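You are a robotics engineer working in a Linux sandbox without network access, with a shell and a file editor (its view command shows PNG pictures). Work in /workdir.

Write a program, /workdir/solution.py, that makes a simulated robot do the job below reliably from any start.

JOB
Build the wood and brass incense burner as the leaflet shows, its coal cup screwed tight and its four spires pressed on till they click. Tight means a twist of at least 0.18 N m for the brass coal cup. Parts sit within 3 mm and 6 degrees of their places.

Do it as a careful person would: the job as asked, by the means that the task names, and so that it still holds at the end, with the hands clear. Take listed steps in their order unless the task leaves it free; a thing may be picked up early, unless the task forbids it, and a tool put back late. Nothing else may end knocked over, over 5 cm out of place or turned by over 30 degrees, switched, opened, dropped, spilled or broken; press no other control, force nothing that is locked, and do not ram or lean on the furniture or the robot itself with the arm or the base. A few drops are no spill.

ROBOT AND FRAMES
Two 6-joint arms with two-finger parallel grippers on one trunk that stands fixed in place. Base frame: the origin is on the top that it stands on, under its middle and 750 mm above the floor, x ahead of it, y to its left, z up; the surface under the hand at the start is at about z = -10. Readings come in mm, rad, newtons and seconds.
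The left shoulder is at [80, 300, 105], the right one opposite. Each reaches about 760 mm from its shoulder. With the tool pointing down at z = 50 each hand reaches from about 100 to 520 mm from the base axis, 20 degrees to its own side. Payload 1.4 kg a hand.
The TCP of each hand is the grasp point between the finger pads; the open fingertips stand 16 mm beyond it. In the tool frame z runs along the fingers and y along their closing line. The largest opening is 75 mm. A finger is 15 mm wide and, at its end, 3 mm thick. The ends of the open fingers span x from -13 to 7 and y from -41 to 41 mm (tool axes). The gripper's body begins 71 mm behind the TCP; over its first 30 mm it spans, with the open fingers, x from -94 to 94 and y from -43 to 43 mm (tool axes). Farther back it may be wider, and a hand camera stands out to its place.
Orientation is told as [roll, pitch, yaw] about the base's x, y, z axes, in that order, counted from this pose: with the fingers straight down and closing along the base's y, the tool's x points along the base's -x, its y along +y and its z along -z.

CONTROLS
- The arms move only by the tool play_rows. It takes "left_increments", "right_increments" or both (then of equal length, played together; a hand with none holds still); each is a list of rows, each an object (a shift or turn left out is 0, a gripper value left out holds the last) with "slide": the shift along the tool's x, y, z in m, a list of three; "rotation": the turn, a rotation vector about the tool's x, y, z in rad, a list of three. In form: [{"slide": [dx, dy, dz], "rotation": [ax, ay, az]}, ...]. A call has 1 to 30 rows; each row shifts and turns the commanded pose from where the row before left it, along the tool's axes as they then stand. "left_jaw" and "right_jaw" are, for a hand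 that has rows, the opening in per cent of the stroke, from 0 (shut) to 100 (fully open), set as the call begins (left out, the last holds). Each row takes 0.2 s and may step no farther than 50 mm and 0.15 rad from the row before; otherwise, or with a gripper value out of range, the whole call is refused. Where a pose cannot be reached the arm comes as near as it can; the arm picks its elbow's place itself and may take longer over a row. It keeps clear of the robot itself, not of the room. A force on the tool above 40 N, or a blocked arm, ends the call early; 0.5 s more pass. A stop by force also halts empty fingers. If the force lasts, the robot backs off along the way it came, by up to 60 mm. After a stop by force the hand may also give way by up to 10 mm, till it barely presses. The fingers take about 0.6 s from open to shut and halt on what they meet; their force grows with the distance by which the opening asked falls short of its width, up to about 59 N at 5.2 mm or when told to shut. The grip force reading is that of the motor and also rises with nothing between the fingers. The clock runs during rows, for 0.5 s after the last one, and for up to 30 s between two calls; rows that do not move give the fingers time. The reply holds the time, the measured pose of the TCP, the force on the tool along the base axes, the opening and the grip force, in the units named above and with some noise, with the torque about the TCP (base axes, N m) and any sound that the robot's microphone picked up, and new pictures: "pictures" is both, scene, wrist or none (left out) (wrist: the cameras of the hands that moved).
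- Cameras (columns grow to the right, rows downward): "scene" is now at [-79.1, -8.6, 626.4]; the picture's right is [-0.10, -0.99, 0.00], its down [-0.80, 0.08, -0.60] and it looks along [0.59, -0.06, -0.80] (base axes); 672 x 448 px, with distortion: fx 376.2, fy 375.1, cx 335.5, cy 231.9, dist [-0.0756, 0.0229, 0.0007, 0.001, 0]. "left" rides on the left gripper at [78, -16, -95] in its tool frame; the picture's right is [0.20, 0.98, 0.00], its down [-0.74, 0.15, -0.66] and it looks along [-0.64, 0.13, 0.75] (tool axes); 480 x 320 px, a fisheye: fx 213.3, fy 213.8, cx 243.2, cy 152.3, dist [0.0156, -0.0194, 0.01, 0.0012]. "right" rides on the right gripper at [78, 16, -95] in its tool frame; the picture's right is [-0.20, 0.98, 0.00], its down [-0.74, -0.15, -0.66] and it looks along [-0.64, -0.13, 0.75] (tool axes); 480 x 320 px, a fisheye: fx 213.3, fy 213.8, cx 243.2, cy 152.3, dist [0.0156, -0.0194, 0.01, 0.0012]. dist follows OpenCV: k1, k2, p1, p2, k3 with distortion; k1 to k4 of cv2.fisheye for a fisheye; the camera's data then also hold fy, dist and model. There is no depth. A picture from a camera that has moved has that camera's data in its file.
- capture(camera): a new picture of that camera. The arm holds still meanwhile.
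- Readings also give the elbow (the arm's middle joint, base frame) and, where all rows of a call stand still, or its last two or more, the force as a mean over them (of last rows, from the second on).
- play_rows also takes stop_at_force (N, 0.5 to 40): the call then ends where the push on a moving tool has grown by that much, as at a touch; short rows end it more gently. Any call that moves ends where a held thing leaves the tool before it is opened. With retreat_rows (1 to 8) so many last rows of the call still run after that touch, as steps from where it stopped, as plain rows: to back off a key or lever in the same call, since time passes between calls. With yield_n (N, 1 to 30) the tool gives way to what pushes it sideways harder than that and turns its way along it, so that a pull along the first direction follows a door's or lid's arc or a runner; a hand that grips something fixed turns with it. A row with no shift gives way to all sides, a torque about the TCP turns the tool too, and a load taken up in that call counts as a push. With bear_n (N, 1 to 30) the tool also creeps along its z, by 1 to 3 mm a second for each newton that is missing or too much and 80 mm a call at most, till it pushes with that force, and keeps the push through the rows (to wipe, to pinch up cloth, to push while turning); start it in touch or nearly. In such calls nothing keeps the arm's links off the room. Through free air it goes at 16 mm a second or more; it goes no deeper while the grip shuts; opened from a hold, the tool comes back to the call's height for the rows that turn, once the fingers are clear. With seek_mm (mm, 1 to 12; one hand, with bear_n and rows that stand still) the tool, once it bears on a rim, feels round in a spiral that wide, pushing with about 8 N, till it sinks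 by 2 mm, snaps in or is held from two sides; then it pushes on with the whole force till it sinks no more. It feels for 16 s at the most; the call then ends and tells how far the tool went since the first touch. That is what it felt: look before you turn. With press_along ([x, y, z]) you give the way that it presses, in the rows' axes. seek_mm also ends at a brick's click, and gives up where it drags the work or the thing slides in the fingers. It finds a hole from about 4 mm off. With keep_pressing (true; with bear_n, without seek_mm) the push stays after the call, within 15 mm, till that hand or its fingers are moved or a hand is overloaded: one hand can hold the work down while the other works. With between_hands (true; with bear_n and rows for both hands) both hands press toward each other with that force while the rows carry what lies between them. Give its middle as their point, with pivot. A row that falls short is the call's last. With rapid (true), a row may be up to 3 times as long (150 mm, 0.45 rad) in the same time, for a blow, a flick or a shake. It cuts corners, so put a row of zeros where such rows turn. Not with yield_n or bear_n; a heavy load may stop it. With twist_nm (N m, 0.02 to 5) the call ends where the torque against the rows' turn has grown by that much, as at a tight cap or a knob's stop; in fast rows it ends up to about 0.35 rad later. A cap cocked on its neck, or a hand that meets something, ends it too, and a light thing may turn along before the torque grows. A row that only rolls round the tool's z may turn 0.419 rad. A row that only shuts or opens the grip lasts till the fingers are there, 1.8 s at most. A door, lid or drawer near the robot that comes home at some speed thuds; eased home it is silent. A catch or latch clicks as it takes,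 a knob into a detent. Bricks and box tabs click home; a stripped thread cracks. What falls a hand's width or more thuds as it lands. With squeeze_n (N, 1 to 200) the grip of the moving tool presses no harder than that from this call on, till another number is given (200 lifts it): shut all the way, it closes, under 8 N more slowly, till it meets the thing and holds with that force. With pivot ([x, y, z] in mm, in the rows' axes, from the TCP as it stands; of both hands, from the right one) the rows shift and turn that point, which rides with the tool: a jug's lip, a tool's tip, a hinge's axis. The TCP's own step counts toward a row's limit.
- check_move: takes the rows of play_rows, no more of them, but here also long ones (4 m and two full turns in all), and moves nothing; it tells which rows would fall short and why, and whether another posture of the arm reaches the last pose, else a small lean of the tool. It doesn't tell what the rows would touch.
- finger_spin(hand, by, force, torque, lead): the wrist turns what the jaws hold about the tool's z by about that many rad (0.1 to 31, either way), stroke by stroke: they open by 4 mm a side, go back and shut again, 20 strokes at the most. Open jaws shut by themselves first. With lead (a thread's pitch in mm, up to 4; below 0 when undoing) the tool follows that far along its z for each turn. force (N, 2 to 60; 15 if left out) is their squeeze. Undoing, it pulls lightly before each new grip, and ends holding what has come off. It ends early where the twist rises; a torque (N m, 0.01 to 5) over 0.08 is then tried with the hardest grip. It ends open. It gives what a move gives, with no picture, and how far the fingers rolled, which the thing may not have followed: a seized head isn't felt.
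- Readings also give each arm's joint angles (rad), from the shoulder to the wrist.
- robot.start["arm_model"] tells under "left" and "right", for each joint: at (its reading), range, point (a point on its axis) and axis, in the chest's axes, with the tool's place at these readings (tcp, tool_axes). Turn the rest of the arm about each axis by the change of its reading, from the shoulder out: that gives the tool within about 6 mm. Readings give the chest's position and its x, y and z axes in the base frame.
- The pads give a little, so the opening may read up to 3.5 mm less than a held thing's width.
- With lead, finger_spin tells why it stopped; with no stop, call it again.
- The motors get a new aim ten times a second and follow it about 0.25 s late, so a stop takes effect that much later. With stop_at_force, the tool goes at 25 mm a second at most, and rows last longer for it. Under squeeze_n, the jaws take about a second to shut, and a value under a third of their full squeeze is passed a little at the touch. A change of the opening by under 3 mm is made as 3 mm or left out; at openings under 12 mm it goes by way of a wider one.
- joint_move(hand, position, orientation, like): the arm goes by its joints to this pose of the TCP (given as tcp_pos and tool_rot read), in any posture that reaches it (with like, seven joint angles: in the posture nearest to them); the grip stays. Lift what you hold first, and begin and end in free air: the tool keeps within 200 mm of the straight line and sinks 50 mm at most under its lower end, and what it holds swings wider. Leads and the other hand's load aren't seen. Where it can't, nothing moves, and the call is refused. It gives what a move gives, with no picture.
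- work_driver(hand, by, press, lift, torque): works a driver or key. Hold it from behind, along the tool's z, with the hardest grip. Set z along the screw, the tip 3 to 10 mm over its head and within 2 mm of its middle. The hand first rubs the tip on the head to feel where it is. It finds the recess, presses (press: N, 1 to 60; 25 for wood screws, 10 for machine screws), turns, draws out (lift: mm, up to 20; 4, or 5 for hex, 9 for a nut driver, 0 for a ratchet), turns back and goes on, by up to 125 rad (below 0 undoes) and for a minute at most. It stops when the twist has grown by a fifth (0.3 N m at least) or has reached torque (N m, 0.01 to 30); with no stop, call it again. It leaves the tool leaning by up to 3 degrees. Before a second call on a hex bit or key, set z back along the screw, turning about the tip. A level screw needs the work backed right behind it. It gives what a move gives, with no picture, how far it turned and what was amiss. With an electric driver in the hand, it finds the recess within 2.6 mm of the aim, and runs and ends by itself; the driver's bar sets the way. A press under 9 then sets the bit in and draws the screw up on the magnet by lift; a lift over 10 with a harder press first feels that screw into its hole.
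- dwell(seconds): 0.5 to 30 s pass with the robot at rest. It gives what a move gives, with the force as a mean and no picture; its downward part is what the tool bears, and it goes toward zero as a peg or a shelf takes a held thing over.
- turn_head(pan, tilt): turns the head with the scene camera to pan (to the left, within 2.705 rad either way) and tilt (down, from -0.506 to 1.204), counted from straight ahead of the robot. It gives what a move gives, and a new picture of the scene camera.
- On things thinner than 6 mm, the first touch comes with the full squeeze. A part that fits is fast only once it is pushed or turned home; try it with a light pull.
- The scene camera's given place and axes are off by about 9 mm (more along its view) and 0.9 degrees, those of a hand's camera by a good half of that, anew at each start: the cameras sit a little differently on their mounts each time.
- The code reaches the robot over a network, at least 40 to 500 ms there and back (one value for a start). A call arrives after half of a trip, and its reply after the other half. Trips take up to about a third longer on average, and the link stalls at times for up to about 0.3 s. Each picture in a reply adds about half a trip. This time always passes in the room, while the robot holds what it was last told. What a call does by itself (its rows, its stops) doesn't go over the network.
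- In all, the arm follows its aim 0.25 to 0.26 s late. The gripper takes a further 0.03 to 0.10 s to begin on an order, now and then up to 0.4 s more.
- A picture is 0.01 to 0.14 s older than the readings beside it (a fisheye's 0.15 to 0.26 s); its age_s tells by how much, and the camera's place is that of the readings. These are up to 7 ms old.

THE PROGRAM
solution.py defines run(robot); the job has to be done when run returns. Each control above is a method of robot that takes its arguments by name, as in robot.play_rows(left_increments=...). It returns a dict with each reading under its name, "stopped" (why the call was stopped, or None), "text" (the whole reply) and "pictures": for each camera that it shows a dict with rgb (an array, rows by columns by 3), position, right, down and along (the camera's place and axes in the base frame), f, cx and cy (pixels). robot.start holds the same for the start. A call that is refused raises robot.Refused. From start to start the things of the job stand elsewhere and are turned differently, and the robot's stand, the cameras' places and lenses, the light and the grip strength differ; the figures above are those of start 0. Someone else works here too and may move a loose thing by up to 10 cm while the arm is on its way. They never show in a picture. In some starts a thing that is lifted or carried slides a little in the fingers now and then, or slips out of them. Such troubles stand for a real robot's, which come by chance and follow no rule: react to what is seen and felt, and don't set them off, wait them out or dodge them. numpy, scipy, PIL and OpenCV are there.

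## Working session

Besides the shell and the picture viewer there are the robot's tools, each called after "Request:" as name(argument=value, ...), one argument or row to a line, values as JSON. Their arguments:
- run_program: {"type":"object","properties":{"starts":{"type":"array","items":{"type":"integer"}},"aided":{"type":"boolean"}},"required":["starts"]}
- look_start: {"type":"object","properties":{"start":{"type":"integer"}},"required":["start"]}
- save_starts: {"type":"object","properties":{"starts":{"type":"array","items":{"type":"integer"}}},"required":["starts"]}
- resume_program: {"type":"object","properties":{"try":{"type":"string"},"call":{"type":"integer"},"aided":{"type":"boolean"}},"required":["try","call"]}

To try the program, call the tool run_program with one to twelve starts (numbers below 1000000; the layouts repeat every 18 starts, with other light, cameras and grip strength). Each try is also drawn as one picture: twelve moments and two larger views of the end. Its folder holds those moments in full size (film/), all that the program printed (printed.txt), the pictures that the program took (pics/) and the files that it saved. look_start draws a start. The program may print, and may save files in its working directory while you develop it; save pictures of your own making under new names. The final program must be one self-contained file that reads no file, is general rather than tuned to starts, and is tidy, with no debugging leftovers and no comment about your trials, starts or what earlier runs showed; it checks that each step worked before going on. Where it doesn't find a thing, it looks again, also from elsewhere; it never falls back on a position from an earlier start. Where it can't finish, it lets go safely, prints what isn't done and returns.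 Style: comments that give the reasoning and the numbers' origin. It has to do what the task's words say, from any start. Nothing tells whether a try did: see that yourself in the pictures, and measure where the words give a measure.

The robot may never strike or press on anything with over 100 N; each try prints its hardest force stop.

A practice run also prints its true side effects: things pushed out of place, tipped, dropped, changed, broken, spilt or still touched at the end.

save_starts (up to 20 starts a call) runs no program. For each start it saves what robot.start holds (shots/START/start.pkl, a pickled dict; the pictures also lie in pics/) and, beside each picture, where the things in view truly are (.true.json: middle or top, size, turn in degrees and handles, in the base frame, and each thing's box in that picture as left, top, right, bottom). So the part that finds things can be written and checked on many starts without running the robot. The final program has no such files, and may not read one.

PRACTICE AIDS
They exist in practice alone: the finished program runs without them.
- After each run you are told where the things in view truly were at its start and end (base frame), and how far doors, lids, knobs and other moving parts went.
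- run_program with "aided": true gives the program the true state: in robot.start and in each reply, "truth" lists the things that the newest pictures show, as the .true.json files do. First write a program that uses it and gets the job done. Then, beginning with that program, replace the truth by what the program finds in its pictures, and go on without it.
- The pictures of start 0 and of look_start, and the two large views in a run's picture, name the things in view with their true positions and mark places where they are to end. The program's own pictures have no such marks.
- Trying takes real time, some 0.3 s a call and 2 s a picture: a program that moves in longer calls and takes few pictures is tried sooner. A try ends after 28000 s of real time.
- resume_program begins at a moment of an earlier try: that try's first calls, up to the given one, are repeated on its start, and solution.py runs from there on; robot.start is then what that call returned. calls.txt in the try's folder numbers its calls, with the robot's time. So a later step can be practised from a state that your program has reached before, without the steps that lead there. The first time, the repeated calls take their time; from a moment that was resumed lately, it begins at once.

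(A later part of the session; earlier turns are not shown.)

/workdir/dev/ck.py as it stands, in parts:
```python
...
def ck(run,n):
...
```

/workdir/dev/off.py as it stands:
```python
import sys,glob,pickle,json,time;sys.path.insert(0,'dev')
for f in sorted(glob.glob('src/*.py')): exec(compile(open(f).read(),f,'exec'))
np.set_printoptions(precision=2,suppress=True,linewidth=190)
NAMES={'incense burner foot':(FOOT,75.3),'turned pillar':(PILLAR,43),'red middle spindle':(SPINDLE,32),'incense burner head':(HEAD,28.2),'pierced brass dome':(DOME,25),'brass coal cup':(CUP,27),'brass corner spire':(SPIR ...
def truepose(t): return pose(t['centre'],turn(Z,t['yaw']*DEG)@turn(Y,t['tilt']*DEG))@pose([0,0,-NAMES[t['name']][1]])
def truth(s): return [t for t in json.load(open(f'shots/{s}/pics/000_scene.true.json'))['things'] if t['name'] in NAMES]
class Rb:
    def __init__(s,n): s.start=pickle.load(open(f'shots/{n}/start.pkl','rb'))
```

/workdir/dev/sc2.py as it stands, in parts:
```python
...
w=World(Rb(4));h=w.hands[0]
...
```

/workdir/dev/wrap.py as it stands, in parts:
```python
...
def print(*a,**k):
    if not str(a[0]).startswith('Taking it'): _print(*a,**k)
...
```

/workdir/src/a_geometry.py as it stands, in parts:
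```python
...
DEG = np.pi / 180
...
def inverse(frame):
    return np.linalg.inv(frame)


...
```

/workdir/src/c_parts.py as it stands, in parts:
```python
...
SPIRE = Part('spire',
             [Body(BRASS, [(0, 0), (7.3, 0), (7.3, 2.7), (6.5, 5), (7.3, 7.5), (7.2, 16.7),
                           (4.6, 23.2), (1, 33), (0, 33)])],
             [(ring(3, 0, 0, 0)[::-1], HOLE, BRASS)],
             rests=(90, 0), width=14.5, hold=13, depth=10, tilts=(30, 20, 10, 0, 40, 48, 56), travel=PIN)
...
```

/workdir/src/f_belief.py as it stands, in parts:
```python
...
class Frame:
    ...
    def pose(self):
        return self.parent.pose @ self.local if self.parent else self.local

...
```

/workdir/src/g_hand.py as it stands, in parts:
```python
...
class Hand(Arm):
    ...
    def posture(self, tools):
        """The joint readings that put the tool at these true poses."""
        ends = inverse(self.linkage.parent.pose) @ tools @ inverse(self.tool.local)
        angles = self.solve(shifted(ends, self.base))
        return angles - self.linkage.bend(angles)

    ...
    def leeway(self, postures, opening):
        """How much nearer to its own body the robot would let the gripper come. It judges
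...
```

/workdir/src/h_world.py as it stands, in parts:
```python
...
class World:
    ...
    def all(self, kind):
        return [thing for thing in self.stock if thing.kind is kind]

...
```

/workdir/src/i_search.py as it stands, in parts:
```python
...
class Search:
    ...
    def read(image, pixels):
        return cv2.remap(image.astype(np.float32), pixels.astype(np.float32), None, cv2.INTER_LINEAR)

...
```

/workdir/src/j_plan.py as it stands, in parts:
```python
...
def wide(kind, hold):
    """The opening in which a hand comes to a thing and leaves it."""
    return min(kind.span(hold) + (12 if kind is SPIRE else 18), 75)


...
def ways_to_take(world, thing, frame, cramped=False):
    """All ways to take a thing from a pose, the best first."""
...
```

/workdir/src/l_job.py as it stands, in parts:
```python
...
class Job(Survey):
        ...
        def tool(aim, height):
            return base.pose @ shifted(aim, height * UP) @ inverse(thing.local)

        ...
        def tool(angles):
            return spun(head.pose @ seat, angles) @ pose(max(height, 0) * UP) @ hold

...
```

```bash
cd /workdir && cat src/e_arm.py; sed -n 1,200p src/f_belief.py | sed -n '/class Frame/,$p'; cat dev/mk.sh dev/rs.sh dev/sm.sh dev/lg.sh dev/ed.py dev/ck.py
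```

```text
# --------------------------------------------------------------------------------------
# The arms: their kinematics, and the calls that move them.
# --------------------------------------------------------------------------------------

# From robot.start["arm_model"]: each joint's axis, its angle at zero, and the next link.
JOINTS = [(Z, 0, (20, 0, 0)), (Y, 0, (0, 0, 264)), (Y, -np.pi / 2, (245, 0, 60)),
          (Y, -np.pi / 2, (0, 0, -74)), (X, 0, (0, 0, 0)), (Z, 0, (-44, 0, -166.3))]
# The joints' ranges. The elbow is straight at 0.24, where the arm would lose its way.
LOWEST = np.array([-2.58, -1.535, 0.42, -1.535, -1.535, -2.059])
HIGHEST = np.array([2.58, 2.059, 3.054, 1.535, 1.535, 2.059])
# N mm for each radian that a joint is held off its command, as pressing on the table shows.
STIFFNESS = np.array([78, 78, 78, 10, 10, 10]) * 1e3
ROW_UNITS = np.repeat([1000, 1], 3)


def room(postures):
    """How far postures are from the nearest end of a joint."""
    return np.minimum(postures - LOWEST, HIGHEST - postures).min(-1)


class Mishap(Exception):
    """A step did not go as it should, and has to be taken up anew."""


class Failure(Exception):
    """The job cannot be finished."""


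class Arm:
    """One arm in the terms of its motors' readings."""

    def __init__(self, link, name, side):
        self.link, self.name, self.side = link, name, side
        self.base = np.array([60.0, 300.0 * side, 105.0])
        self.hear(link.reply)
        self.command = self.read  # rows add up on the commanded pose, which no reading tells
        self.adrift = True  # so it is only roughly known at first, and after a stop
        self.balked = []  # the postures in which it has stopped short

    def hear(self, reply):
        axes = Rotation.from_euler('xyz', reply[self.name + '_tool_rot']).as_matrix() @ DOWN
        self.read = pose(reply[self.name + '_tcp_pos'], axes)
        self.load = np.r_[reply[self.name + '_wrist_force'],
                          1e3 * np.array(reply[self.name + '_wrist_torque'])]
        self.opening = reply[self.name + '_grip_width']

    def chain(self, angles):
        """The poses of the six links, each at its joint, and of the tool."""
        angles = np.asarray(angles, float)
        place, axes, frames = self.base, np.eye(3), []
        for number, (axis, zero, link) in enumerate(JOINTS):
            axes = axes @ turn(axis, angles[..., number] + zero)
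            frames.append(pose(place, axes))
            place = place + axes @ np.array(link, float)
        return frames + [pose(place, axes @ DOWN)]

    def solve(self, tool):
        """The joint angles, elbow up. Out of reach, the elbow comes out straight."""
        axes = tool[..., :3, :3] @ DOWN
        wrist = tool[..., :3, 3] - axes @ np.array(JOINTS[5][2]) - self.base
        first = bearing(wrist)
        rest = turn(Z, -first) @ axes
        pitch = np.arctan2(rest[..., 0, 2], rest[..., 2, 2])
        out = norm(wrist[..., :2]) - JOINTS[0][2][0] - JOINTS[3][2][2] * np.sin(pitch)
        high = wrist[..., 2] - JOINTS[3][2][2] * np.cos(pitch)
        upper, fore = norm(JOINTS[1][2]), norm(JOINTS[2][2])
        bend = np.arccos(np.clip((out ** 2 + high ** 2 - upper ** 2 - fore ** 2)
                                 / (2 * upper * fore), -1, 1))
        shoulder = np.arctan2(out, high) - np.arctan2(fore * np.sin(bend),
                                                      upper + fore * np.cos(bend))
        elbow = bend + np.arcsin(JOINTS[2][2][2] / fore)
        return np.stack([first, shoulder, elbow, pitch + np.pi - shoulder - elbow,
                         -np.arcsin(np.clip(rest[..., 1, 2], -1, 1)),
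                         np.arctan2(rest[..., 1, 0], rest[..., 1, 1])], -1)

    def jacobian(self, angles):
        """The tool's shift and turn along the base axes (rows) for each joint (columns)."""
        *links, tool = self.chain(angles)
        axes = np.array([link[:3, joint[0]] for link, joint in zip(links, JOINTS)])
        return np.c_[np.cross(axes, tool[:3, 3] - np.array(links)[:, :3, 3]), axes].T

    def lag(self):
        return self.solve(self.command) - self.solve(self.read)

    def give(self, point=(0, 0, 0), angles=None):
        """The joints' lag (rows) for each force and torque that a point of the tool exerts."""
        angles = self.solve(self.read) if angles is None else angles
        shift = adjoint(pose(-self.chain(angles)[-1][:3, :3] @ point))
        return (shift @ self.jacobian(angles) / STIFFNESS).T

    def recall(self):
        """After a call that ended early, the load tells where the command has been left."""
        self.command = self.chain(self.solve(self.read) - self.give() @ self.load)[-1]
        self.adrift = True

    def anchor(self):
        """In free air, a joint_move to the commanded pose makes sure of it again. That control
        falls short near the joints' ends."""
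        if room(self.solve(self.command)) > 0.15:
            angles = Rotation.from_matrix(self.command[:3, :3] @ DOWN).as_euler('xyz')
            with contextlib.suppress(Mishap):
                self.link.call('joint_move', hand=self.name, position=self.command[:3, 3].tolist(),
                               orientation=angles.tolist(),
                               like=self.link.reply[self.name + '_joint angles'])
                self.adrift = False

    def play(self, poses=(), opening=None, still=0, **options):
        """Command these poses, one a row. Returns why the arm stopped short, or None."""
        poses = [*poses] + [self.command, *poses][-1:] * still
        if opening is not None:
            options[self.name + '_jaw'] = float(np.clip(opening / 0.75, 0, 100))
        for first in range(0, len(poses), 30):
            rows = options[self.name + '_increments'] = []
            command = self.command
            for aim in poses[first:first + 30]:
                # The robot takes four decimals; the next row makes up for the rounding.
                step = (motion(command, aim) / ROW_UNITS).round(4)
                rows.append({'slide': step[:3].tolist(), 'rotation': step[3:].tolist()})
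                command = nudged(command, step * ROW_UNITS)
            reply = self.link.call('play_rows', **options)
            self.command = command
            trouble = reply['stopped'] or next(
                (reply[key] for key in reply if 'out of reach' in key), None)
            if trouble:
                self.balked.append(self.solve(self.read))
                self.recall()
                if 'now the measured one' in trouble:
                    self.command, self.adrift = self.read, False
                return str(trouble)
        return None

    def move(self, poses=(), **options):
        trouble = self.play(poses, **options)
        if trouble:
            raise Mishap(f'the {self.name} arm stopped: {trouble}')

    def line(self, end, step=25, angle=0.1):
        """Poses along a straight way from the commanded pose, at most a step apart."""
        way = motion(self.command, end)
        count = int(max(norm(way[:3]) / step, norm(way[3:]) / angle)) + 1
        return [between(self.command, end, (i + 1) / count) for i in range(count)]

    def sweep(self, postures, step=40, angle=0.13):
        """Poses through joint postures, easing off at each so that the soft arm does not swing."""
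        poses, start = [], self.solve(self.command)
        for end in postures:
            for count in itertools.count(1):
                shares = (1 - np.cos(np.linspace(0, np.pi, count + 1))) / 2
                way = self.chain(start + shares[:, None] * (end - start))[-1]
                steps = inverse(way[:-1]) @ way[1:]
                if norm(steps[:, :3, 3]).max() < step and norm(rotvec(steps[:, :3, :3])).max() < angle:
                    break
            poses, start = poses + list(way[1:]), end
        return poses


class Frame:
    """An uncertain pose that rides on its parent, if it has one.

    Its slack is the covariance of a mishap that may have moved it unnoticed."""

    def __init__(self, belief, parent, local, spread):
        self.belief, self.parent, self.local, self.slack = belief, parent, local, 0 * spread
        belief.add(self, spread)

    @property
    def pose(self):
        return self.parent.pose @ self.local if self.parent else self.local

    def rides_on(self, other):
        return self is other or bool(self.parent) and self.parent.rides_on(other)

    def sees(self, other):
        return inverse(self.pose) @ other.pose

    def own_slopes(self):
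        return adjoint(self.pose)

    def slopes(self):
        """Its small motion about the base's origin for each error of the belief."""
        slopes = self.parent.slopes() if self.parent else np.zeros((6, len(self.belief.cov)))
        slopes[:, self.slot] = self.own_slopes()
        return slopes

    def correct(self, error):
        self.local = nudged(self.local, error)

    def loosen(self, spread):
        self.belief.cov[self.slot, self.slot] += spread

    def put(self, parent, local, spread):
        """Forget where it was."""
        self.parent, self.local = parent, local
        self.belief.cov[self.slot] = self.belief.cov[:, self.slot] = 0
        self.loosen(spread)

    def attach(self, parent):
        """From now on it rides on another frame, with all the doubt that lies between them."""
        change = np.eye(len(self.belief.cov))
        change[self.slot] = self.belief.slopes(parent, self)
        self.belief.cov = change @ self.belief.cov @ change.T
        self.parent, self.local = parent, parent.sees(self)


class Linkage(Frame):
    """An arm's end on its stand. Each joint is off its reading by a fixed offset, by a sag
    that grows with the lever of the hand's weight, and by play that changes as it moves."""

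    OFFSET = np.array([1.5, 1.5, 1.5, 2.5, 2.5, 2.5]) * DEG
    SAG = np.array([0.01, 0.6, 0.6, 1.0, 1.0, 0.01]) * DEG  # for 300 mm of lever
    PLAY = np.array([0.12, 0.12, 0.12, 0.22, 0.22, 0.22]) * DEG

    def __init__(self, belief, arm):
        self.arm, self.errors = arm, np.zeros((3, 6))
        self.angles = arm.solve(arm.read)
        stand = Frame(belief, None, pose(arm.base), variances(4, [1, 1, 0.01]))
        spread = np.diag(np.r_[self.OFFSET, self.SAG, self.PLAY] ** 2)
        super().__init__(belief, stand, shifted(arm.read, -arm.base), spread)
        self.slack = np.diag(np.r_[2 * self.PLAY, np.zeros(6), 2 * self.PLAY] ** 2)

    def levers(self, angles):
        *links, tool = self.arm.chain(angles)
        weight = apply(tool, [-44, 0, -120])  # the gripper's motor
        return np.stack([np.cross(link[..., :3, joint[0]], weight - link[..., :3, 3])[..., 2]
                         for link, joint in zip(links, JOINTS)], -1) / 300

    def bend(self, angles):
        """What the joints truly stand at, beyond these readings."""
        offset, sag, play = self.errors
        return offset + sag * self.levers(angles) + play

    def own_slopes(self):
        joints = (adjoint(self.parent.pose @ pose(self.local[:3, 3]))
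                  @ self.arm.jacobian(self.angles + self.bend(self.angles)))
        return np.hstack([joints, joints * self.levers(self.angles), joints])

    def correct(self, error):
        self.errors += error.reshape(3, 6)
        self.local = shifted(self.arm.chain(self.angles + self.bend(self.angles))[-1], -self.arm.base)

    def follow(self):
        """Take in the arm's new reading. The farther it went, the less is known of its play."""
        angles = self.arm.solve(self.arm.read)
        kept = np.exp(-norm(angles - self.angles) / 0.25)
        self.angles, cov = angles, self.belief.cov
        play = slice(self.slot.stop - 6, self.slot.stop)
        cov[play] *= kept
        cov[:, play] *= kept
        cov[play, play] += np.diag((1 - kept ** 2) * self.PLAY ** 2)
        self.errors[2] *= kept
        self.correct(np.zeros(18))


class Thing(Frame):
    """A thing of some kind. It has no parent as long as its place is not known."""

    def __init__(self, belief, kind):
        super().__init__(belief, None, pose(), variances(1, 1))
        self.kind, self.fitted = kind, False
        self.upset = False  # whether it may lie in another way than the usual one
        self.misses = []  # the places where a close look did not show it

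    @property
    def known(self):
        return self.parent.known if isinstance(self.parent, Thing) else bool(self.parent)

    @property
    def middle(self):
        return apply(self.pose, self.kind.body.middle)

    def level(self, shift, degrees, unevenness=0.01):
        """The covariance of its sliding and turning on a level face."""
        return restated(variances([shift, shift, unevenness], [unevenness, unevenness, degrees]),
                        inverse(self.pose) @ pose(self.middle))

    def lose(self):
        """Its place is no longer known. The last one is kept, to begin the search with."""
        self.parent, self.local, self.fitted = None, self.pose, False

    def restate(self, change):
        """Take it to lie another way round, with the same doubts about its place."""
        slopes = np.eye(len(self.belief.cov))
        slopes[self.slot, self.slot] = adjoint(inverse(change))
        self.belief.cov = slopes @ self.belief.cov @ slopes.T
        self.local, self.slack = self.local @ change, restated(self.slack, inverse(change))


#!/bin/bash
cd /workdir; cat src/*.py dev/wrap.py $1 > solution.py; python3 -m py_compile solution.py
#!/bin/bash
# rs.sh run call: build solution.py for resuming
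cd /workdir; d=$(basename runs/$1*); cat src/*.py dev/wrap.py $3 | sed "s#runs/CK#runs/$d/ck_$2.pkl#" > solution.py; python3 -m py_compile solution.py; ls runs/$d/ck_$2.pkl
#!/bin/bash
# summary of runs: sm.sh 026
cd /workdir
for d in runs/$1*; do echo "== $d"; python3 - $d <<'PY'
import sys,re
o=[]
for l in open(sys.argv[1]+'/log.txt'):
    w=l.split()+["",""]
    if w[2]=='plan': o.append(f'|{w[0]} {w[3][:3]}{w[3][5:]} {w[4][0]}{w[5][:3]}'+('' if w[6]=='None' else 'T'))
    elif w[2]=='grasp': o.append(f't{float(w[6]):.0f}')
    elif w[2]=='lowered': o.append('h'+re.findall(r'-?[\d.]+',l.split('off')[1])[2])
    elif w[2] in('MISHAP','FAILURE'): o.append(f'\n  **{w[0]} '+' '.join(w[3:])[:110]+'**')
    elif w[2]=='!!': o.append('!'+re.sub(r"[{}']|heard': ",'',' '.join(w[3:]))[:25])
    elif w[2]=='upright?': o.append('u'+re.search(r'\] ([\d.]+) sd',l)[1][:3]+'/'+''.join(re.findall(r', (\d+)',l.split('true')[1])))
    elif w[2]=='hover': o.append('H')
    elif w[2]=='END': o.append(l.strip())
print(*o)
PY
done
#!/bin/bash
# short log: lg.sh run from to
cd /workdir; awk -v a=${2:-0} -v b=${3:-99999} '$1>=a && $1<=b' runs/$1*/log.txt | grep -v -E "${4:-^[0-9]+ [0-9]+s (n|x|reach|left|right) }" | cut -c1-${5:-190}
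def sub(f,a,b):
    f=f if '/' in f else __import__('glob').glob(f'/workdir/src/{f}_*.py')[0]
    s=open(f).read();assert s.count(a)==1,(f,a,s.count(a));open(f,'w').write(s.replace(a,b))

def cut(f,a,b,new):
    import glob;s=open(glob.glob(f'src/{f}_*')[0]).read();i=s.index(a);j=s.index(b,i) if b else len(s);sub(f,s[i:j],new)
exec(open('dev/off.py').read())
KINDS=[k for k,_ in NAMES.values()]
def ck(run,n):
    d=glob.glob(f'runs/{run}*')[0]
    class R: start=pickle.load(open(d+'/start.pkl','rb'))
    w=Job(R);S=pickle.load(open(f'{d}/ck_{n}.pkl','rb'));fr=w.belief.frames
    for f,(p,k,v) in zip(fr,S['frames']): f.parent=None if p is None else fr[p];vars(f).update(v)
    w.belief.cov=S['cov'];w.setbacks=S['setbacks']
    for h,(c,l,t) in zip(w.hands,S['hands']): h.command,h.adrift,h.held=c,l,None if t is None else fr[t];h.read=c
    return w
```

```bash
cd /workdir && cat dev/wrap.py; ls runs | tail -14; ls runs/050_start1014 | head; bash dev/lg.sh 050_start1014 595 720 "see|TRUE" 200 | head -60
```

```text
# ---------------- development wrapper
import pickle,traceback,os,sys,time
np.set_printoptions(precision=1,suppress=True,linewidth=250)
NAMES={'incense burner foot':(FOOT,75.3),'turned pillar':(PILLAR,43),'red middle spindle':(SPINDLE,32),'incense burner head':(HEAD,28.2),'pierced brass dome':(DOME,25),'brass coal cup':(CUP,27),'brass corner spire':(SPIRE,16.5),'pillar holder':(HOLDER,10),'leaflet':(LEAFLET,132.5),'tin of brass polish':(TIN,14)}
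def truepose(t): return pose(t['centre'],turn(Z,t['yaw']*DEG)@turn(Y,t['tilt']*DEG))@pose([0,0,-NAMES[t['name']][1]])
class D: n=0;t=0;pic=None;np_=0;job=None;im=None;line='';depth=0;rec=[]
def flush():
    if D.im is not None:
        os.makedirs('ov',exist_ok=True);im=np.ascontiguousarray(D.im[::-1,::-1]) if D.fish else D.im
        cv2.imwrite(f'ov_{D.np_:03d}.jpg',im,[1,88]);D.im=None
    if D.line: print(D.line,file=open('log.txt','a'));D.line=''
def say(*a):
    flush();print(f'{D.n} {D.t:.0f}s',*[' '.join(str(round(x,2) if isinstance(x,float) else x).split()) for x in a],file=open('log.txt','a'))
D.T={};D.mis=0
def watch(T):
    T=T['things'] if isinstance(T,dict) else T;o=[]
    for t in T:
        if t['name'] not in NAMES: continue
        c=np.array(t['centre']);L=D.T.setdefault(t['name'],[]);k=NAMES[t['name']][0]
        if D.job and any(h.held and h.held.kind is k and norm(h.held.middle-c)<30 for h in D.job.hands): continue
        sq=k in(FOOT,HEAD,HOLDER,LEAFLET)
        if not any(norm(c-u['centre'])<3 and abs(t['tilt']-u['tilt'])<3 and(not sq or abs(t['yaw']-u['yaw'])<4) for u in(L if k in(PILLAR,SPIRE) else L[-1:])):
            if L and D.n>16: o.append(f"{k.name.split()[-1][:4]}({c[0]:.0f},{c[1]:.0f},{c[2]:.0f} y{t['yaw']:.0f} t{t['tilt']})")
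            L.append(t)
    if o: say('TRUE',*o)
class Spy:
    def __init__(s,robot): s.r=robot;s.start=robot.start;s.Refused=robot.Refused;D.rec.append(('start',{},robot.start))
    def __getattr__(s,name):
        def f(**kw):
            r=getattr(s.r,name)(**kw);D.n+=1;D.t=r.get('time_s',D.t);D.rec.append((name,kw,r))
            odd={k:r[k] for k in r if r[k] is not None and('reach' in k or 'sound' in k or k=='stopped' or k not in s.start and 'mean' not in k and 'allow' not in k and k not in('taken','truth','stops so far'))}
            if odd: say('  !!',odd)
            if r.get('truth'): watch(r['truth']);D.last=r['truth']
            for cam,p in r.get('pictures',{}).items():
                flush();D.np_+=1;D.fish=cam!='scene';D.line=f'{D.n} {D.t:.0f}s   pic{D.np_} {cam[0]}:'
                D.im=cv2.resize((255*(p['rgb'][...,::-1]/255.)**.7).astype(np.uint8),None,fx=2,fy=2,interpolation=cv2.INTER_CUBIC)
            return r
        return f
def hook(cls,name,before=None,after=None):
    if not hasattr(cls,name): return
    old=getattr(cls,name)
    def new(*a,**k):
        c=before(*a,**k) if before else None
        r=old(*a,**k)
        if after: after(c,r,*a,**k)
        return r
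    setattr(cls,name,new)
def nm(t): return t.kind.name.split()[-1][:5]+(str(D.job.all(t.kind).index(t)) if t.kind in(PILLAR,SPIRE) else '')
def a_see(c,r,w,view,cam,th,*a,**k):
    F=cam.sees(th);o=Outline(view,[(th.kind.shape,F)]+w.scene(cam,[th]));q=o.quality(F) if o.plain.sum() else 0
    D.fits[-1].update(result=r,end=F);m=th.kind.body.middle;d=apply(F,m)-apply(c[0],m);al=d@unit(apply(F,m))
    if r is not None: D.line+=f" {nm(th)}{'+' if r else '?' if r is None else '-'}{q*100:.0f}"+(f"({np.sqrt(max(0,d@d-al*al)):.1f},{al:.1f})" if r else '')
    if D.im is not None:
        for p in o.project(F)[0]:
            x,y=np.round(p*2+.5).astype(int);D.im[y,x]=(0,255,0) if r else (255,0,255)
D.fits=[]
def b_see(w,view,cam,th,*a,**k):
    sh={id(k.shape):i for i,k in enumerate(KINDS)};sh.update({id(fingers(h.opening)):float(h.opening) for h in w.hands})
    D.fits.append(dict(pic=D.np_,n=D.n,kind=KINDS.index(th.kind),held=any(h.held is th for h in w.hands),start=cam.sees(th),spread=w.belief.spread(cam,th),slack=w.belief.slopes(cam,th)@w.belief.slack(w.belief.chain(cam,th)-view.confirmed)@w.belief.slopes(cam,th).T,table=th.parent is w.table,fitted=th.fitted,
        scene=[(sh.get(id(s)) if id(s) in sh else (s.bodies[0].middles,s.bodies[0].radii),f) for s,f in w.scene(cam,[th])]))
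    D.loos=False;return cam.sees(th),
hook(World,'see',b_see,a_see)
hook(Frame,'loosen',lambda *a:setattr(D,'loos',True))
def stat(h,seat=None):
    p=h.push();s=f'push {p[:3]} tz {p[5]:.0f} {h.load[5]:.0f} F {-h.load[:3]} w {h.opening}'
    if seat is not None: m=motion(seat,h.held.pose if h.held else h.tool.pose@inverse(D.hold));s=f'off {m[:3]} {m[3:]/DEG} '+s
    return s
D.seat=None;D.hold=pose()
hook(Hand,'nudge',None,lambda c,r,h,*a,**k:D.seat is not None and say('    n',stat(h,D.seat)))
hook(Hand,'exert',None,lambda c,r,h,*a,**k:D.seat is not None and say('    x',a[2:],stat(h,D.seat)))
hook(Hand,'reach',lambda *a,**k:D.n,lambda c,r,h,tool,point=(0,0,8),*a,**k:say('   reach',D.n-c,apply(tool,point)-apply(h.tool.pose,point),'push',h.push()[:3]))
def sd(w,a,b): return np.sqrt(w.belief.spread(a,b).diagonal())/np.r_[1,1,1,DEG,DEG,DEG]
def b_lower(w,h,goal,seat,*a,**k): D.seat=goal.base.pose@seat;say('  lower',stat(h,D.seat),'sd',sd(w,goal.base,h.held))
hook(Job,'lower',b_lower,lambda c,r,w,h,*a,**k:say('  lowered',r,stat(h,D.seat)))
hook(Job,'let_go',lambda *a,**k:setattr(D,'seat',None))
D.scr=False
hook(Job,'screw',lambda *a:(setattr(D,'seat',None),setattr(D,'scr',True)))
hook(Job,'let_go',lambda *a:setattr(D,'scr',False))
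hook(Hand,'exert',None,lambda c,r,h,t,p,f:D.scr and print(f'{f:.0f}:{h.load[5]:.0f},{-h.push()[5]:.0f}',end=' ' if f else '\n',file=open('screw.txt','a')))
hook(Job,'press',lambda w,h,t,s:(setattr(D,'seat',t.pose),setattr(D,'hold',s)))
hook(Job,'grasp',None,lambda c,r,w,h,t,*a,**k:say('  grasp',h.name,nm(t),'tilt',180-lean(t.local)/DEG,stat(h)))
hook(Job,'sits',None,lambda c,r,w,t,b,s,*a,**k:t.parent is b and norm((inverse(s)@b.sees(t))[:2,3])<20 and say('  sits',nm(t),r,(inverse(s)@b.sees(t))[:3,3],float(lean(b.sees(t))/DEG)))
def b_ch(w,h,*a):
    return D.str
def a_ch(c,r,w,h,*a):
    if c: o=inverse(c[1])@c[0].sees(h.held);say('  upright?',o[:3,3],float(lean(o)/DEG),'sd',sd(w,c[0],h.held),'push',h.push()[:3],'true',[(t['centre'][2],t['tilt']) for t in D.last if 'pillar' in t['name'] and norm(h.held.middle-t['centre'])<25])
D.str=None;D.last=[]
hook(Job,'straighten',lambda w,h,b,s,o:setattr(D,'str',(b,s)),lambda *a:setattr(D,'str',None))
hook(Job,'check_hold',b_ch,a_ch)
hook(Job,'advance',lambda w,k:(say('ADVANCE',k.name),save(w)))
hook(Job,'disengage',lambda w:(setattr(D,'seat',None),say('DISENGAGE'),save(w,'dis')))
hook(Job,'place',lambda w,h,g:say('  place',h.name,nm(h.held),'table' if g.base is w.table else ''))
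hook(Search,'adopt',None,lambda c,r,s,t,f:say('  adopt',nm(t),apply(f,t.kind.body.middle),int(lean(f)/DEG),t.known))
hook(Survey,'hover',lambda w,p:say('  hover',p))
_plan=plan
def plan(w,t,g):
    t0=time.time();r=_plan(w,t,g);say('  plan',nm(r.thing),r.hand and r.hand.name,float(r.cost),None if r.goal in(g,None) else r.goal.seats[0,:3,3],time.time()-t0);return r
_mi=Mishap.__init__
def _m(s,*a):
    _mi(s,*a);say('MISHAP',*a);D.mis+=1
    if D.mis==25: raise Failure('dev cap')
_print=print
def print(*a,**k):
    if not str(a[0]).startswith('Taking it'): _print(*a,**k)
Mishap.__init__=_m
KINDS=[k for k,_ in NAMES.values()]
def save(w,at=None):
    fr=w.belief.frames;ix=lambda f:None if f is None else fr.index(f)
    S=dict(at=at,cov=w.belief.cov,frames=[(ix(f.parent),KINDS.index(f.kind) if isinstance(f,Thing) else None,{k:v for k,v in vars(f).items() if k not in('belief','parent','kind','arm')}) for f in fr],
      setbacks=w.setbacks,hands=[(h.command,h.adrift,ix(h.held)) for h in w.hands],n=D.n)
    pickle.dump(S,open(f'ck_{D.n}.pkl','wb'))
def load(w,path):
    S=pickle.load(open(path,'rb'));fr=w.belief.frames
    for f,(p,k,v) in zip(fr,S['frames']): f.parent=None if p is None else fr[p];vars(f).update(v)
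    w.belief.cov=S['cov'];w.setbacks=S['setbacks'];D.n=S['n']
    for h,(c,l,t) in zip(w.hands,S['hands']): h.command,h.adrift,h.held=c,l,None if t is None else fr[t]
    return S['at']
def run(robot):
    now=robot.start;CK='/workdir/runs/CK';t0=time.process_time()
    if now['time_s']>0: robot.start=pickle.load(open(os.path.dirname(CK)+'/start.pkl','rb'))
    pickle.dump(robot.start,open('start.pkl','wb'))
    w=D.job=Job(Spy(robot));w.reply=now
    try:
        for h in w.hands: h.hear(now)
        if now['time_s']>0:
            w.take_stock=lambda:None
            if load(w,CK)=='dis':
                with contextlib.suppress(Mishap): w.disengage()
        try: w.build();print('BUILT')
        except Failure as e: print('FAILURE',e);say('FAILURE',e)
        w.withdraw()
    except Exception as e:
        say(traceback.format_exc());print(traceback.format_exc()[-500:])
    say('END cpu',time.process_time()-t0);pickle.dump(D.rec,open('rec.pkl','wb'));pickle.dump(D.fits,open('fits.pkl','wb'))
    for h in w.hands: say(h.name,h.linkage.errors/DEG,motion(pose(h.base),h.linkage.parent.local)[:3],h.tool.local[:3,3])
045_start38
046_start38
050_start1000
050_start1010
050_start1013
050_start1014
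050_start1015
050_start1016
050_start54
050_start58
050_start64
050_start66
050_start70
050_start71
calls.txt
ck_11.pkl
ck_122.pkl
ck_153.pkl
ck_184.pkl
ck_221.pkl
ck_397.pkl
ck_439.pkl
ck_478.pkl
ck_511.pkl
595 938s !! {'heard': 'snap'}
595 938s x (13,) off [-1.8 0.2 -2. ] [ 0. 0.6 -0.1] push [ -0.2 -0.2 -12.3] tz 13 20 F [ -0.3 0.1 -11.6] w 13.8
596 940s x (2,) off [ 0.7 -0.2 -0. ] [ 0. -0.1 -0.1] push [-0.2 -0.1 -1.8] tz 10 10 F [-0.7 1. -3. ] w 13.8
599 944s   pic131 r: foot+91(0.8,0.0) head+96(0.3,0.2) cup+81(0.0,-0.1) spire2+100(0.1,0.1) spire3+94(0.3,0.1)
599 944s ADVANCE spire
599 944s plan spire0 left 7.26 None 0.24
604 958s   pic132 l: spire0+89(1.6,0.0)
606 960s   pic133 l: spire0+96(0.2,0.2)
607 961s !! {'left hand out of reach, approached as far as the arm can': "row 1 (row 1: the arm would meet the robot's body; short by 7.0 mm and 0.0 rad)"}
607 961s MISHAP the left arm stopped: row 1 (row 1: the arm would meet the robot's body; short by 7.0 mm and 0.0 rad)
607 961s DISENGAGE
609 965s ADVANCE spire
609 965s plan spire0 left 9.04 None 0.25
610 967s !! {'left hand out of reach, approached as far as the arm can': "row 1 (row 1: the arm would meet the robot's body; short by 4.0 mm and 0.017 rad)"}
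613 969s   pic134 l: spire0+95(0.4,0.4)
615 971s   pic135 l: spire0+83(0.6,-0.2)
616 973s !! {'left hand out of reach, approached as far as the arm can': "row 2 (row 2: the arm would meet the robot's body; short by 7.0 mm and 0.0 rad)"}
616 973s MISHAP the left arm stopped: row 2 (row 2: the arm would meet the robot's body; short by 7.0 mm and 0.0 rad)
616 973s DISENGAGE
618 977s ADVANCE spire
618 977s plan spire0 left 8.79 None 0.27
621 979s   pic136 l: spire0+88(0.8,0.5)
623 982s   pic137 l: spire0+82(0.6,0.4)
624 983s !! {'left hand out of reach, approached as far as the arm can': "row 1 (row 1: the arm would meet the robot's body; short by 5.0 mm and 0.0 rad)"}
624 983s MISHAP the left arm stopped: row 1 (row 1: the arm would meet the robot's body; short by 5.0 mm and 0.0 rad)
624 983s DISENGAGE
626 987s ADVANCE spire
626 987s plan spire0 left 10.27 None 0.26
629 989s   pic138 l: spire0+86(0.6,0.2)
631 992s   pic139 l: spire0+81(0.6,0.4)
632 993s !! {'left hand out of reach, approached as far as the arm can': "row 1 (row 1: the arm would meet the robot's body; short by 6.0 mm and 0.0 rad)"}
632 993s MISHAP the left arm stopped: row 1 (row 1: the arm would meet the robot's body; short by 6.0 mm and 0.0 rad)
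632 993s DISENGAGE
634 997s ADVANCE spire
634 997s plan spire0 left 11.04 None 0.26
637 1000s   pic140 l: spire0+64(1.4,0.5)
639 1003s   pic141 l: spire0+59(0.7,-0.0)
640 1005s !! {'stopped': "stopped in row 3 (left hand): the force on the tool passed its limit at 45 N (the readings are from after the stop) (hand on the robot's body); the commanded pose is now the 
640 1005s MISHAP the left arm stopped: stopped in row 3 (left hand): the force on the tool passed its limit at 45 N (the readings are from after the stop) (hand on the robot's body); the commanded pos
640 1005s DISENGAGE
642 1009s ADVANCE spire
642 1009s plan spire0 left 11.64 [398.3 58.3 7.3] 1.46
646 1022s   pic142 l: spire0+73(1.1,0.5)
648 1025s   pic143 l: spire0+77(0.7,0.3)
649 1027s !! {'left hand out of reach, approached as far as the arm can': "row 3 (row 3: the arm would meet the robot's body; short by 7.0 mm and 0.0 rad)"}
649 1027s MISHAP the left arm stopped: row 3 (row 3: the arm would meet the robot's body; short by 7.0 mm and 0.0 rad)
649 1027s DISENGAGE
651 1031s ADVANCE spire
651 1031s plan spire0 left 11.56 None 0.25
655 1043s   pic144 l: spire0+77(0.6,0.1)
657 1046s   pic145 l: spire0+85(0.6,0.4)
658 1047s !! {'left hand out of reach, approached as far as the arm can': "row 1 (row 1: the arm would meet the robot's body; short by 6.0 mm and 0.0 rad)"}
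658 1047s MISHAP the left arm stopped: row 1 (row 1: the arm would meet the robot's body; short by 6.0 mm and 0.0 rad)
658 1047s DISENGAGE
660 1051s ADVANCE spire
660 1051s plan spire0 left 12.61 None 0.25
663 1054s   pic146 l: spire0+80(1.1,0.5)
665 1056s   pic147 l: spire0+64(0.6,-0.1)
666 1058s !! {'stopped': "stopped in row 3 (left hand): the force on the tool passed its limit at 43 N (the readings are from after the stop) (hand on the robot's body); the commanded pose is now the 
666 1058s MISHAP the left arm stopped: stopped in row 3 (left hand): the force on the tool passed its limit at 43 N (the readings are from after the stop) (hand on the robot's body); the commanded pos
```

```bash
cd /workdir && cat dev/ov.py; python3 dev/ov.py 050_start1014 132,133,141,147 - 0.7 2; cat dev/tplan.py; cat dev/shifts.py
```

```text
import sys,glob,cv2;sys.path.insert(0,'dev');from show import grid
d=glob.glob(f'runs/{sys.argv[1]}*')[0];ns=[int(x) for x in sys.argv[2].split(',')]
box=list(map(int,sys.argv[3].split(','))) if len(sys.argv)>3 and sys.argv[3]!='-' else [0,0,1344,896];sc=float(sys.argv[4]) if len(sys.argv)>4 else 1
ims=[]
for n in ns:
    im=cv2.imread(f'{d}/ov_{n:03d}.jpg')[box[1]:box[3],box[0]:box[2]];im=cv2.resize(im,None,fx=sc,fy=sc,interpolation=cv2.INTER_AREA if sc<1 else cv2.INTER_CUBIC);cv2.putText(im,str(n),(4,14),0,.5,(0,255,0),1);ims.append(im)
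grid(ims,int(sys.argv[5]) if len(sys.argv)>5 else len(ims))
exec(open('dev/off.py').read())
np.set_printoptions(precision=0)
def setup(s,rng=None):
    w=Job(Rb(s));T=[]
    A={t['name']:t for t in truth(s)};B={t['name']:t for t in truth(s%18)};k=next(k for k in('incense burner foot','incense burner head','pillar holder') if k in A and k in B);w.sh=np.subtract(A[k]['centre'],B[k]['centre'])
    for f in sorted(glob.glob(f'shots/{s}/pics/*.true.json'))+sorted(glob.glob(f'shots/{s%18}/pics/*.true.json')):
        for t in json.load(open(f))['things']:
            if f'/{s}/' not in f: t['centre']=t['centre']+w.sh
            if t['name'] in NAMES and not any(norm(np.subtract(t['centre'],u['centre']))<3 for u in T): T.append(t)
    z=[truepose(t)[2,3] for t in T if t['name']=='incense burner foot'][0];w.table.local=pose([0,0,z])
    for t in T:
        k=NAMES[t['name']][0];th=next(x for x in w.all(k) if not x.parent);th.put(w.table,inverse(w.table.pose)@truepose(t),variances(1,1))
    for p,seat in zip(w.all(PILLAR),HOLDER_SEATS): w.seat(p,w.all(HOLDER)[0],seat)
    def go(h,q):
        h.command=h.read=h.chain(q)[-1];h.linkage.follow()
    for h in w.hands: go(h,PARKED)
    out=w.out=[];w.stats=[]
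    def travel(h,goal,opening=None):
        if goal is not PARKED: w.park(w.hands[h is w.hands[0]])
        op=max(h.opening,opening or 0);t0=time.time();way=w.route(h,goal,op);t0=time.time()-t0
        P=np.array([h.command]+h.sweep(way,8,.03));Q=h.solve(P);skin=apply(h.held.local,h.held.kind.skin) if h.held else None
        g=w.clearance(h,Q,op,[h.held],skin);d=np.minimum(norm(P[:,:3,3]-P[0,:3,3]),norm(P[:,:3,3]-P[-1,:3,3]))
        w.stats.append((len(way),t0,g[d>40].min(initial=99),g[d>100].min(initial=99),g.min()-min(g[0],g[-1])));go(h,goal)
    def take(way):
        h,t=way.hand,way.thing;out.append(f"{t.kind.name.split()[-1][:4]}{h.name[0].upper()}{way.cost:.1f}{'T' if way.goal.base is w.table else ''}")
        if norm(way.end[:3,3]-t.pose[:3,3])>1: t.restate(t.kind.reversal)
        travel(h,h.posture(backed(way.tool,50)),wide(t.kind,inverse(t.pose)@way.tool));go(h,h.posture(way.tool));t.attach(h.tool);h.held=t;h.opening=t.kind.span(inverse(t.local));out[-1]+='e'*int(h.opening!=t.kind.width)
    def lift(h,goal): go(h,h.posture(shifted(h.tool.pose,25*UP)))
    def place(h,goal):
        t=h.held;c=puttings(w,h,t,inverse(t.local),goal,0)
        if np.isinf(c.min()): raise Mishap('put')
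        seat=goal.seats[c.argmin()];tool=goal.base.pose@seat@inverse(t.local);travel(h,h.posture(shifted(tool,(goal.travel+15)*UP)));go(h,h.posture(tool));return seat
    def let_go(h,t): h.opening=wide(t.kind,t.sees(h.tool));go(h,h.posture(backed(h.tool.pose,45)));return True
    def screw(h,cup,hold):
        tool=lambda a:spun(cup.pose,a)@hold;angles=np.arange(-18,19)*10*DEG
        costs=awkwardness(w,h,[tool(angles),shifted(tool(angles),8*UP)],cup,caution=0);runs=ndimage.label((costs<max(2.5,costs[18]+1))|(angles==0))[0];out.append(f'({np.ptp(angles[runs==runs[18]])/DEG:.0f})')
    w.travel,w.take,w.lift,w.place,w.let_go,w.screw=travel,take,lift,place,let_go,screw
    w.press=lambda *a:out.append('!');w.take_stock=w.disengage=w.inspect=lambda:None
    def find(t):
        if not t.known:
            out.append('NO '+t.kind.name);t.put(w.table,inverse(w.table.pose)@t.local if t.local[:2,3].any() else next(free_spots(w,t)),variances(1,1))
    w.find=find
    return w
if __name__=='__main__':
  import io
  for s in sys.argv[1:]:
    w=setup(int(s));t0=time.time();b=io.StringIO()
    try:
        with contextlib.redirect_stdout(b): w.build()
    except Failure as e: w.out.append('FAIL '+str(e))
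    S=np.array(w.stats);print(s,w.sh,f'legs {S[:,0].mean():.1f} t {S[:,1].max():.1f} gaps',S[:,2:].min(0),end=' ')
    print(f'{time.time()-t0:.0f}s',w.all(FOOT)[0].middle[:2],*w.out[:40],set(b.getvalue().split('\n'))-{''} or '',flush=True)
exec(open('dev/off.py').read())
for s in range(int(sys.argv[1]),int(sys.argv[2])):
    A={t['name']:t for t in truth(s)};B={t['name']:t for t in truth(s%18)};k=next(k for k in('incense burner foot','incense burner head','pillar holder') if k in A and k in B)
    d=np.subtract(A[k]['centre'],B[k]['centre'])
    if norm(d[:2])>5: print(s,s%18,d,end=' | ')
```

View /workdir/v/a.png

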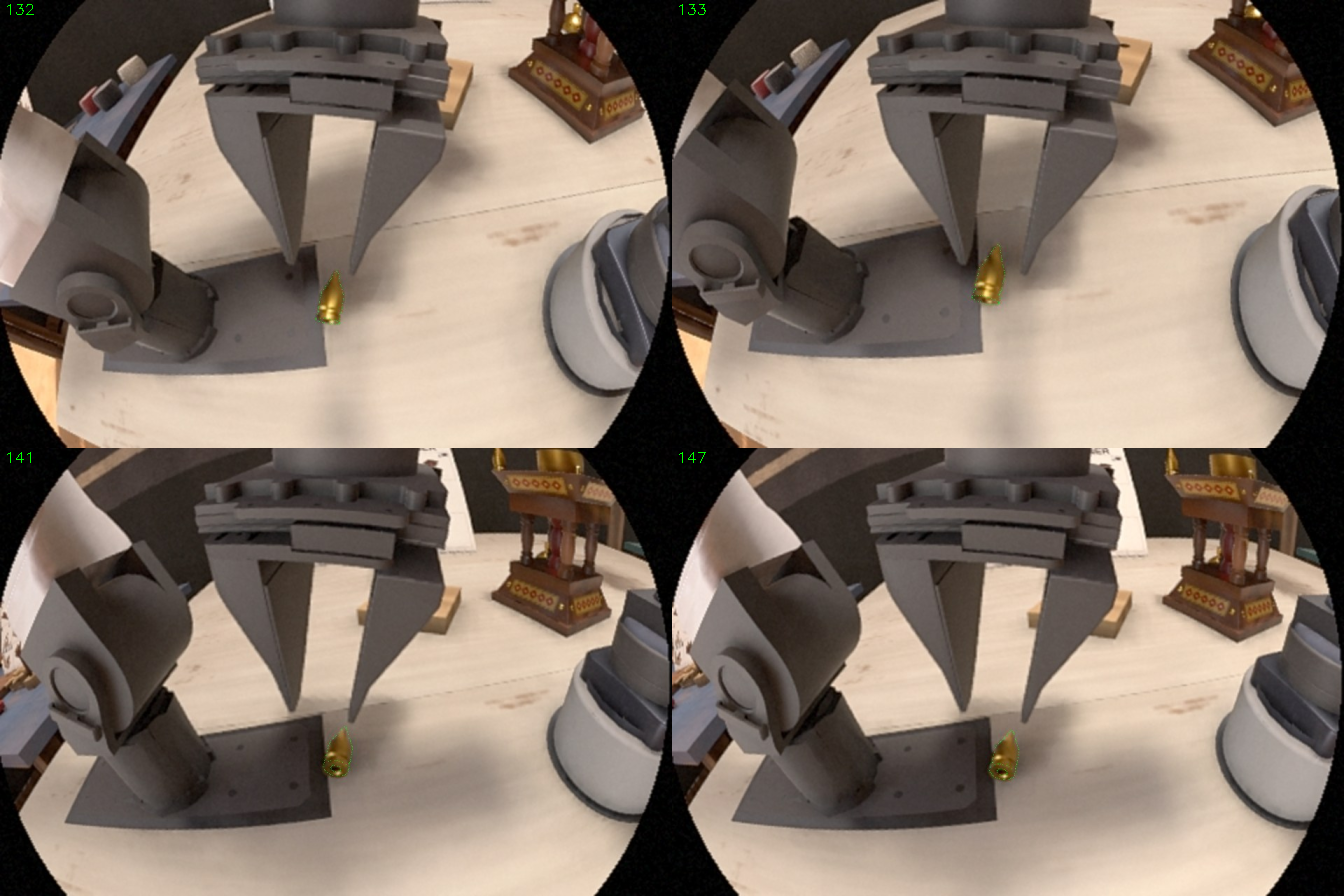

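```bash
cd /workdir && export OMP_NUM_THREADS=1; python3 dev/shifts.py 1000 1060; echo; cat > /tmp/a.py <<'E'
exec(open('dev/ck.py').read()); w=ck('050_start1014',599)
np.set_printoptions(precision=2,suppress=True,linewidth=200)
t=w.all(SPIRE)[0];print(t.pose)
for h in w.hands: print(h.name,h.linkage.parent.pose[:3,3],h.linkage.errors/DEG)
for d in (0,3,6,12):
    w.daring=d
    ways=ways_to_take(w,t,t.pose,True);print(d,len(ways))
    for x in ways[:6]: print('  ',x.hand.name,round(x.cost,1),'z',x.tool[:3,2],'y',x.tool[:3,1],x.hand.posture(x.tool),x.hand.leeway(x.hand.posture(x.tool),wide(SPIRE,inverse(x.end)@x.tool)))
E
python3 /tmp/a.py; cat dev/sc2.py | head -40; grep -E "MISHAP|plan" runs/050_start1014/log.txt | tail -8 | cut -c1-250
```

```text
1000 10 [  15. -199.   -4.] | 1010 2 [-1. 50.  3.] | 1013 5 [ 51. -49.  -6.] | 1014 6 [  6. 100.   7.] | 1015 7 [-100.  -49.    2.] | 1016 8 [  43. -152.    9.] | 1028 2 [-1. 50.  1.] | 1033 7 [-100.  -49.   -5.] | 1046 2 [-1. 50.  3.] | 1049 5 [ 51. -49.  -9.] | 1051 7 [-100.  -49.   -3.] | 
[[ -0.     0.3    0.95  38.6 ]
 [  0.     0.95  -0.3  187.4 ]
 [ -1.     0.    -0.     5.94]
 [  0.     0.     0.     1.  ]]
left [ 66.82 302.95 102.95] [[ 0.25  0.1  -0.07  2.54  0.42  1.32]
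 [ 0.   -0.49 -0.48 -0.34 -0.32 -0.  ]
 [-0.   -0.    0.    0.   -0.    0.  ]]
right [  66.42 -298.06  102.94] [[ 0.26  0.42  0.99  0.84  0.8   0.34]
 [ 0.   -0.65  0.49 -1.73 -1.1  -0.  ]
 [-0.01 -0.01 -0.02  0.12  0.05 -0.07]]
0 1
   left 6.1 z [-0.15  0.28 -0.95] y [0.29 0.93 0.22] [-1.29 -0.1   2.44  1.07 -0.08  0.97] 1.6354166666666679
3 2
   left 4.0 z [-0.15  0.28 -0.95] y [0.29 0.93 0.22] [-1.29 -0.1   2.44  1.07 -0.08  0.97] 1.6354166666666679
   left 5.5 z [ 0.07  0.21 -0.97] y [0.29 0.93 0.22] [-1.49 -0.24  2.48  1.06  0.07  1.16] -0.8645833333333321
6 3
   left 3.0 z [-0.15  0.28 -0.95] y [0.29 0.93 0.22] [-1.29 -0.1   2.44  1.07 -0.08  0.97] 1.6354166666666679
   left 3.7 z [ 0.07  0.21 -0.97] y [0.29 0.93 0.22] [-1.49 -0.24  2.48  1.06  0.07  1.16] -0.8645833333333321
   left 6.7 z [ 0.28  0.14 -0.95] y [0.29 0.93 0.22] [-1.73 -0.3   2.49  1.08  0.24  1.39] -4.812096913655598
12 8
   left 2.3 z [-0.15  0.28 -0.95] y [0.29 0.93 0.22] [-1.29 -0.1   2.44  1.07 -0.08  0.97] 1.6354166666666679
   left 2.4 z [ 0.07  0.21 -0.97] y [0.29 0.93 0.22] [-1.49 -0.24  2.48  1.06  0.07  1.16] -0.8645833333333321
   left 3.2 z [ 0.28  0.14 -0.95] y [0.29 0.93 0.22] [-1.73 -0.3   2.49  1.08  0.24  1.39] -4.812096913655598
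   left 3.6 z [-0.15  0.28 -0.95] y [-0.29 -0.93 -0.22] [-1.76 -0.29  2.49  1.14 -0.22 -1.72] -5.474999999999999
   left 4.2 z [-0.21  0.07 -0.97] y [0.3  0.95 0.  ] [-1.16 -0.29  2.57  0.97 -0.19  0.81] -10.364583333333332
   left 4.2 z [ 0.07  0.21 -0.97] y [-0.29 -0.93 -0.22] [-2.02 -0.29  2.51  1.08 -0.05 -1.46] -7.864583333333332
exec(open('dev/off.py').read());import re,collections
w=World(Rb(4));h=w.hands[0]
o=sum([pickle.load(open(f,'rb')) for f in glob.glob('runs/03[89]*/cm.pkl')],[])
free=[];edge=[]
for op,P,t in o:
    if 'in reach' in t: free+=[(op,P[-1])]
    elif 'meet' in t:
        k,s=re.search(r'\(row (\d+).*?short by (\S+)',t).groups();k=int(k)-1
        if k>5 and float(s)<8: edge.append((op,P[k],float(s),'other' in t))
def balls(T,op):
    q=h.solve(T);return (q,*h.balls(q-h.linkage.bend(q),op))
if __name__=='__main__':
  print(len(free),len(edge),sum(e[3] for e in edge))
  import PIL.Image,PIL.ImageDraw
  b=len(h.cover);AX=np.array([[60,300],[0,0],[60,-300]])
  im=np.full((900,1500,3),255,np.uint8)
  for op,T,s,ot in edge:
    q,m,r=balls(T,op);g=norm(m[:,None,:2]-AX)-r[:,None];g[:9]=999
    g[:,[0,2]]+=np.maximum(m[:,2:]-150,0);j,i=np.unravel_index(g.argmin(),g.shape)
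    v=m[j]-[*AX[i],0];a=bearing(v)-(q[0] if i==0 else 0);d=norm(v[:2])-r[j]+s
    c=(0,0,255) if j==b-1 else (255,0,0) if j<b else (0,160,0) if op>50 else (0,200,200)
    cv2.circle(im,(int(250+500*i+2*d*np.cos(a)),int(220-2*d*np.sin(a))),2,c,-1)
    cv2.circle(im,(int(100+500*i+3*d),int(880-1.6*v[2])),2,c,-1)
  for i in range(3):
    for R in (40,60,80): cv2.circle(im,(250+500*i,220),2*R,(180,180,180));cv2.line(im,(100+500*i+3*R,450),(100+500*i+3*R,890),(180,180,180))
    for z in range(0,260,50): cv2.line(im,(100+500*i,int(880-1.6*z)),(450+500*i,int(880-1.6*z)),(180,180,180))
  cv2.imwrite('v/a.png',im)
660 1051s plan spire0 left 12.61 None 0.25
666 1058s MISHAP the left arm stopped: stopped in row 3 (left hand): the force on the tool passed its limit at 43 N (the readings are from after the stop) (hand on the robot's body); the commanded pose is now the measured one
668 1062s plan spire0 left 12.2 None 0.24
674 1069s MISHAP the left arm stopped: row 1 (row 1: the arm would meet the robot's body; short by 7.0 mm and 0.0 rad)
675 1071s plan spire0 left 13.15 [421.7 81.7 7.3] 1.15
682 1089s MISHAP the left arm stopped: stopped in row 3 (left hand): the force on the tool passed its limit at 46 N (the readings are from after the stop) (hand on the robot's body); the commanded pose is now the measured one
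684 1093s plan spire0 left 14.42 None 0.27
691 1108s MISHAP the left arm stopped: row 1 (row 1: the arm would meet the robot's body; short by 6.0 mm and 0.0 rad)
```

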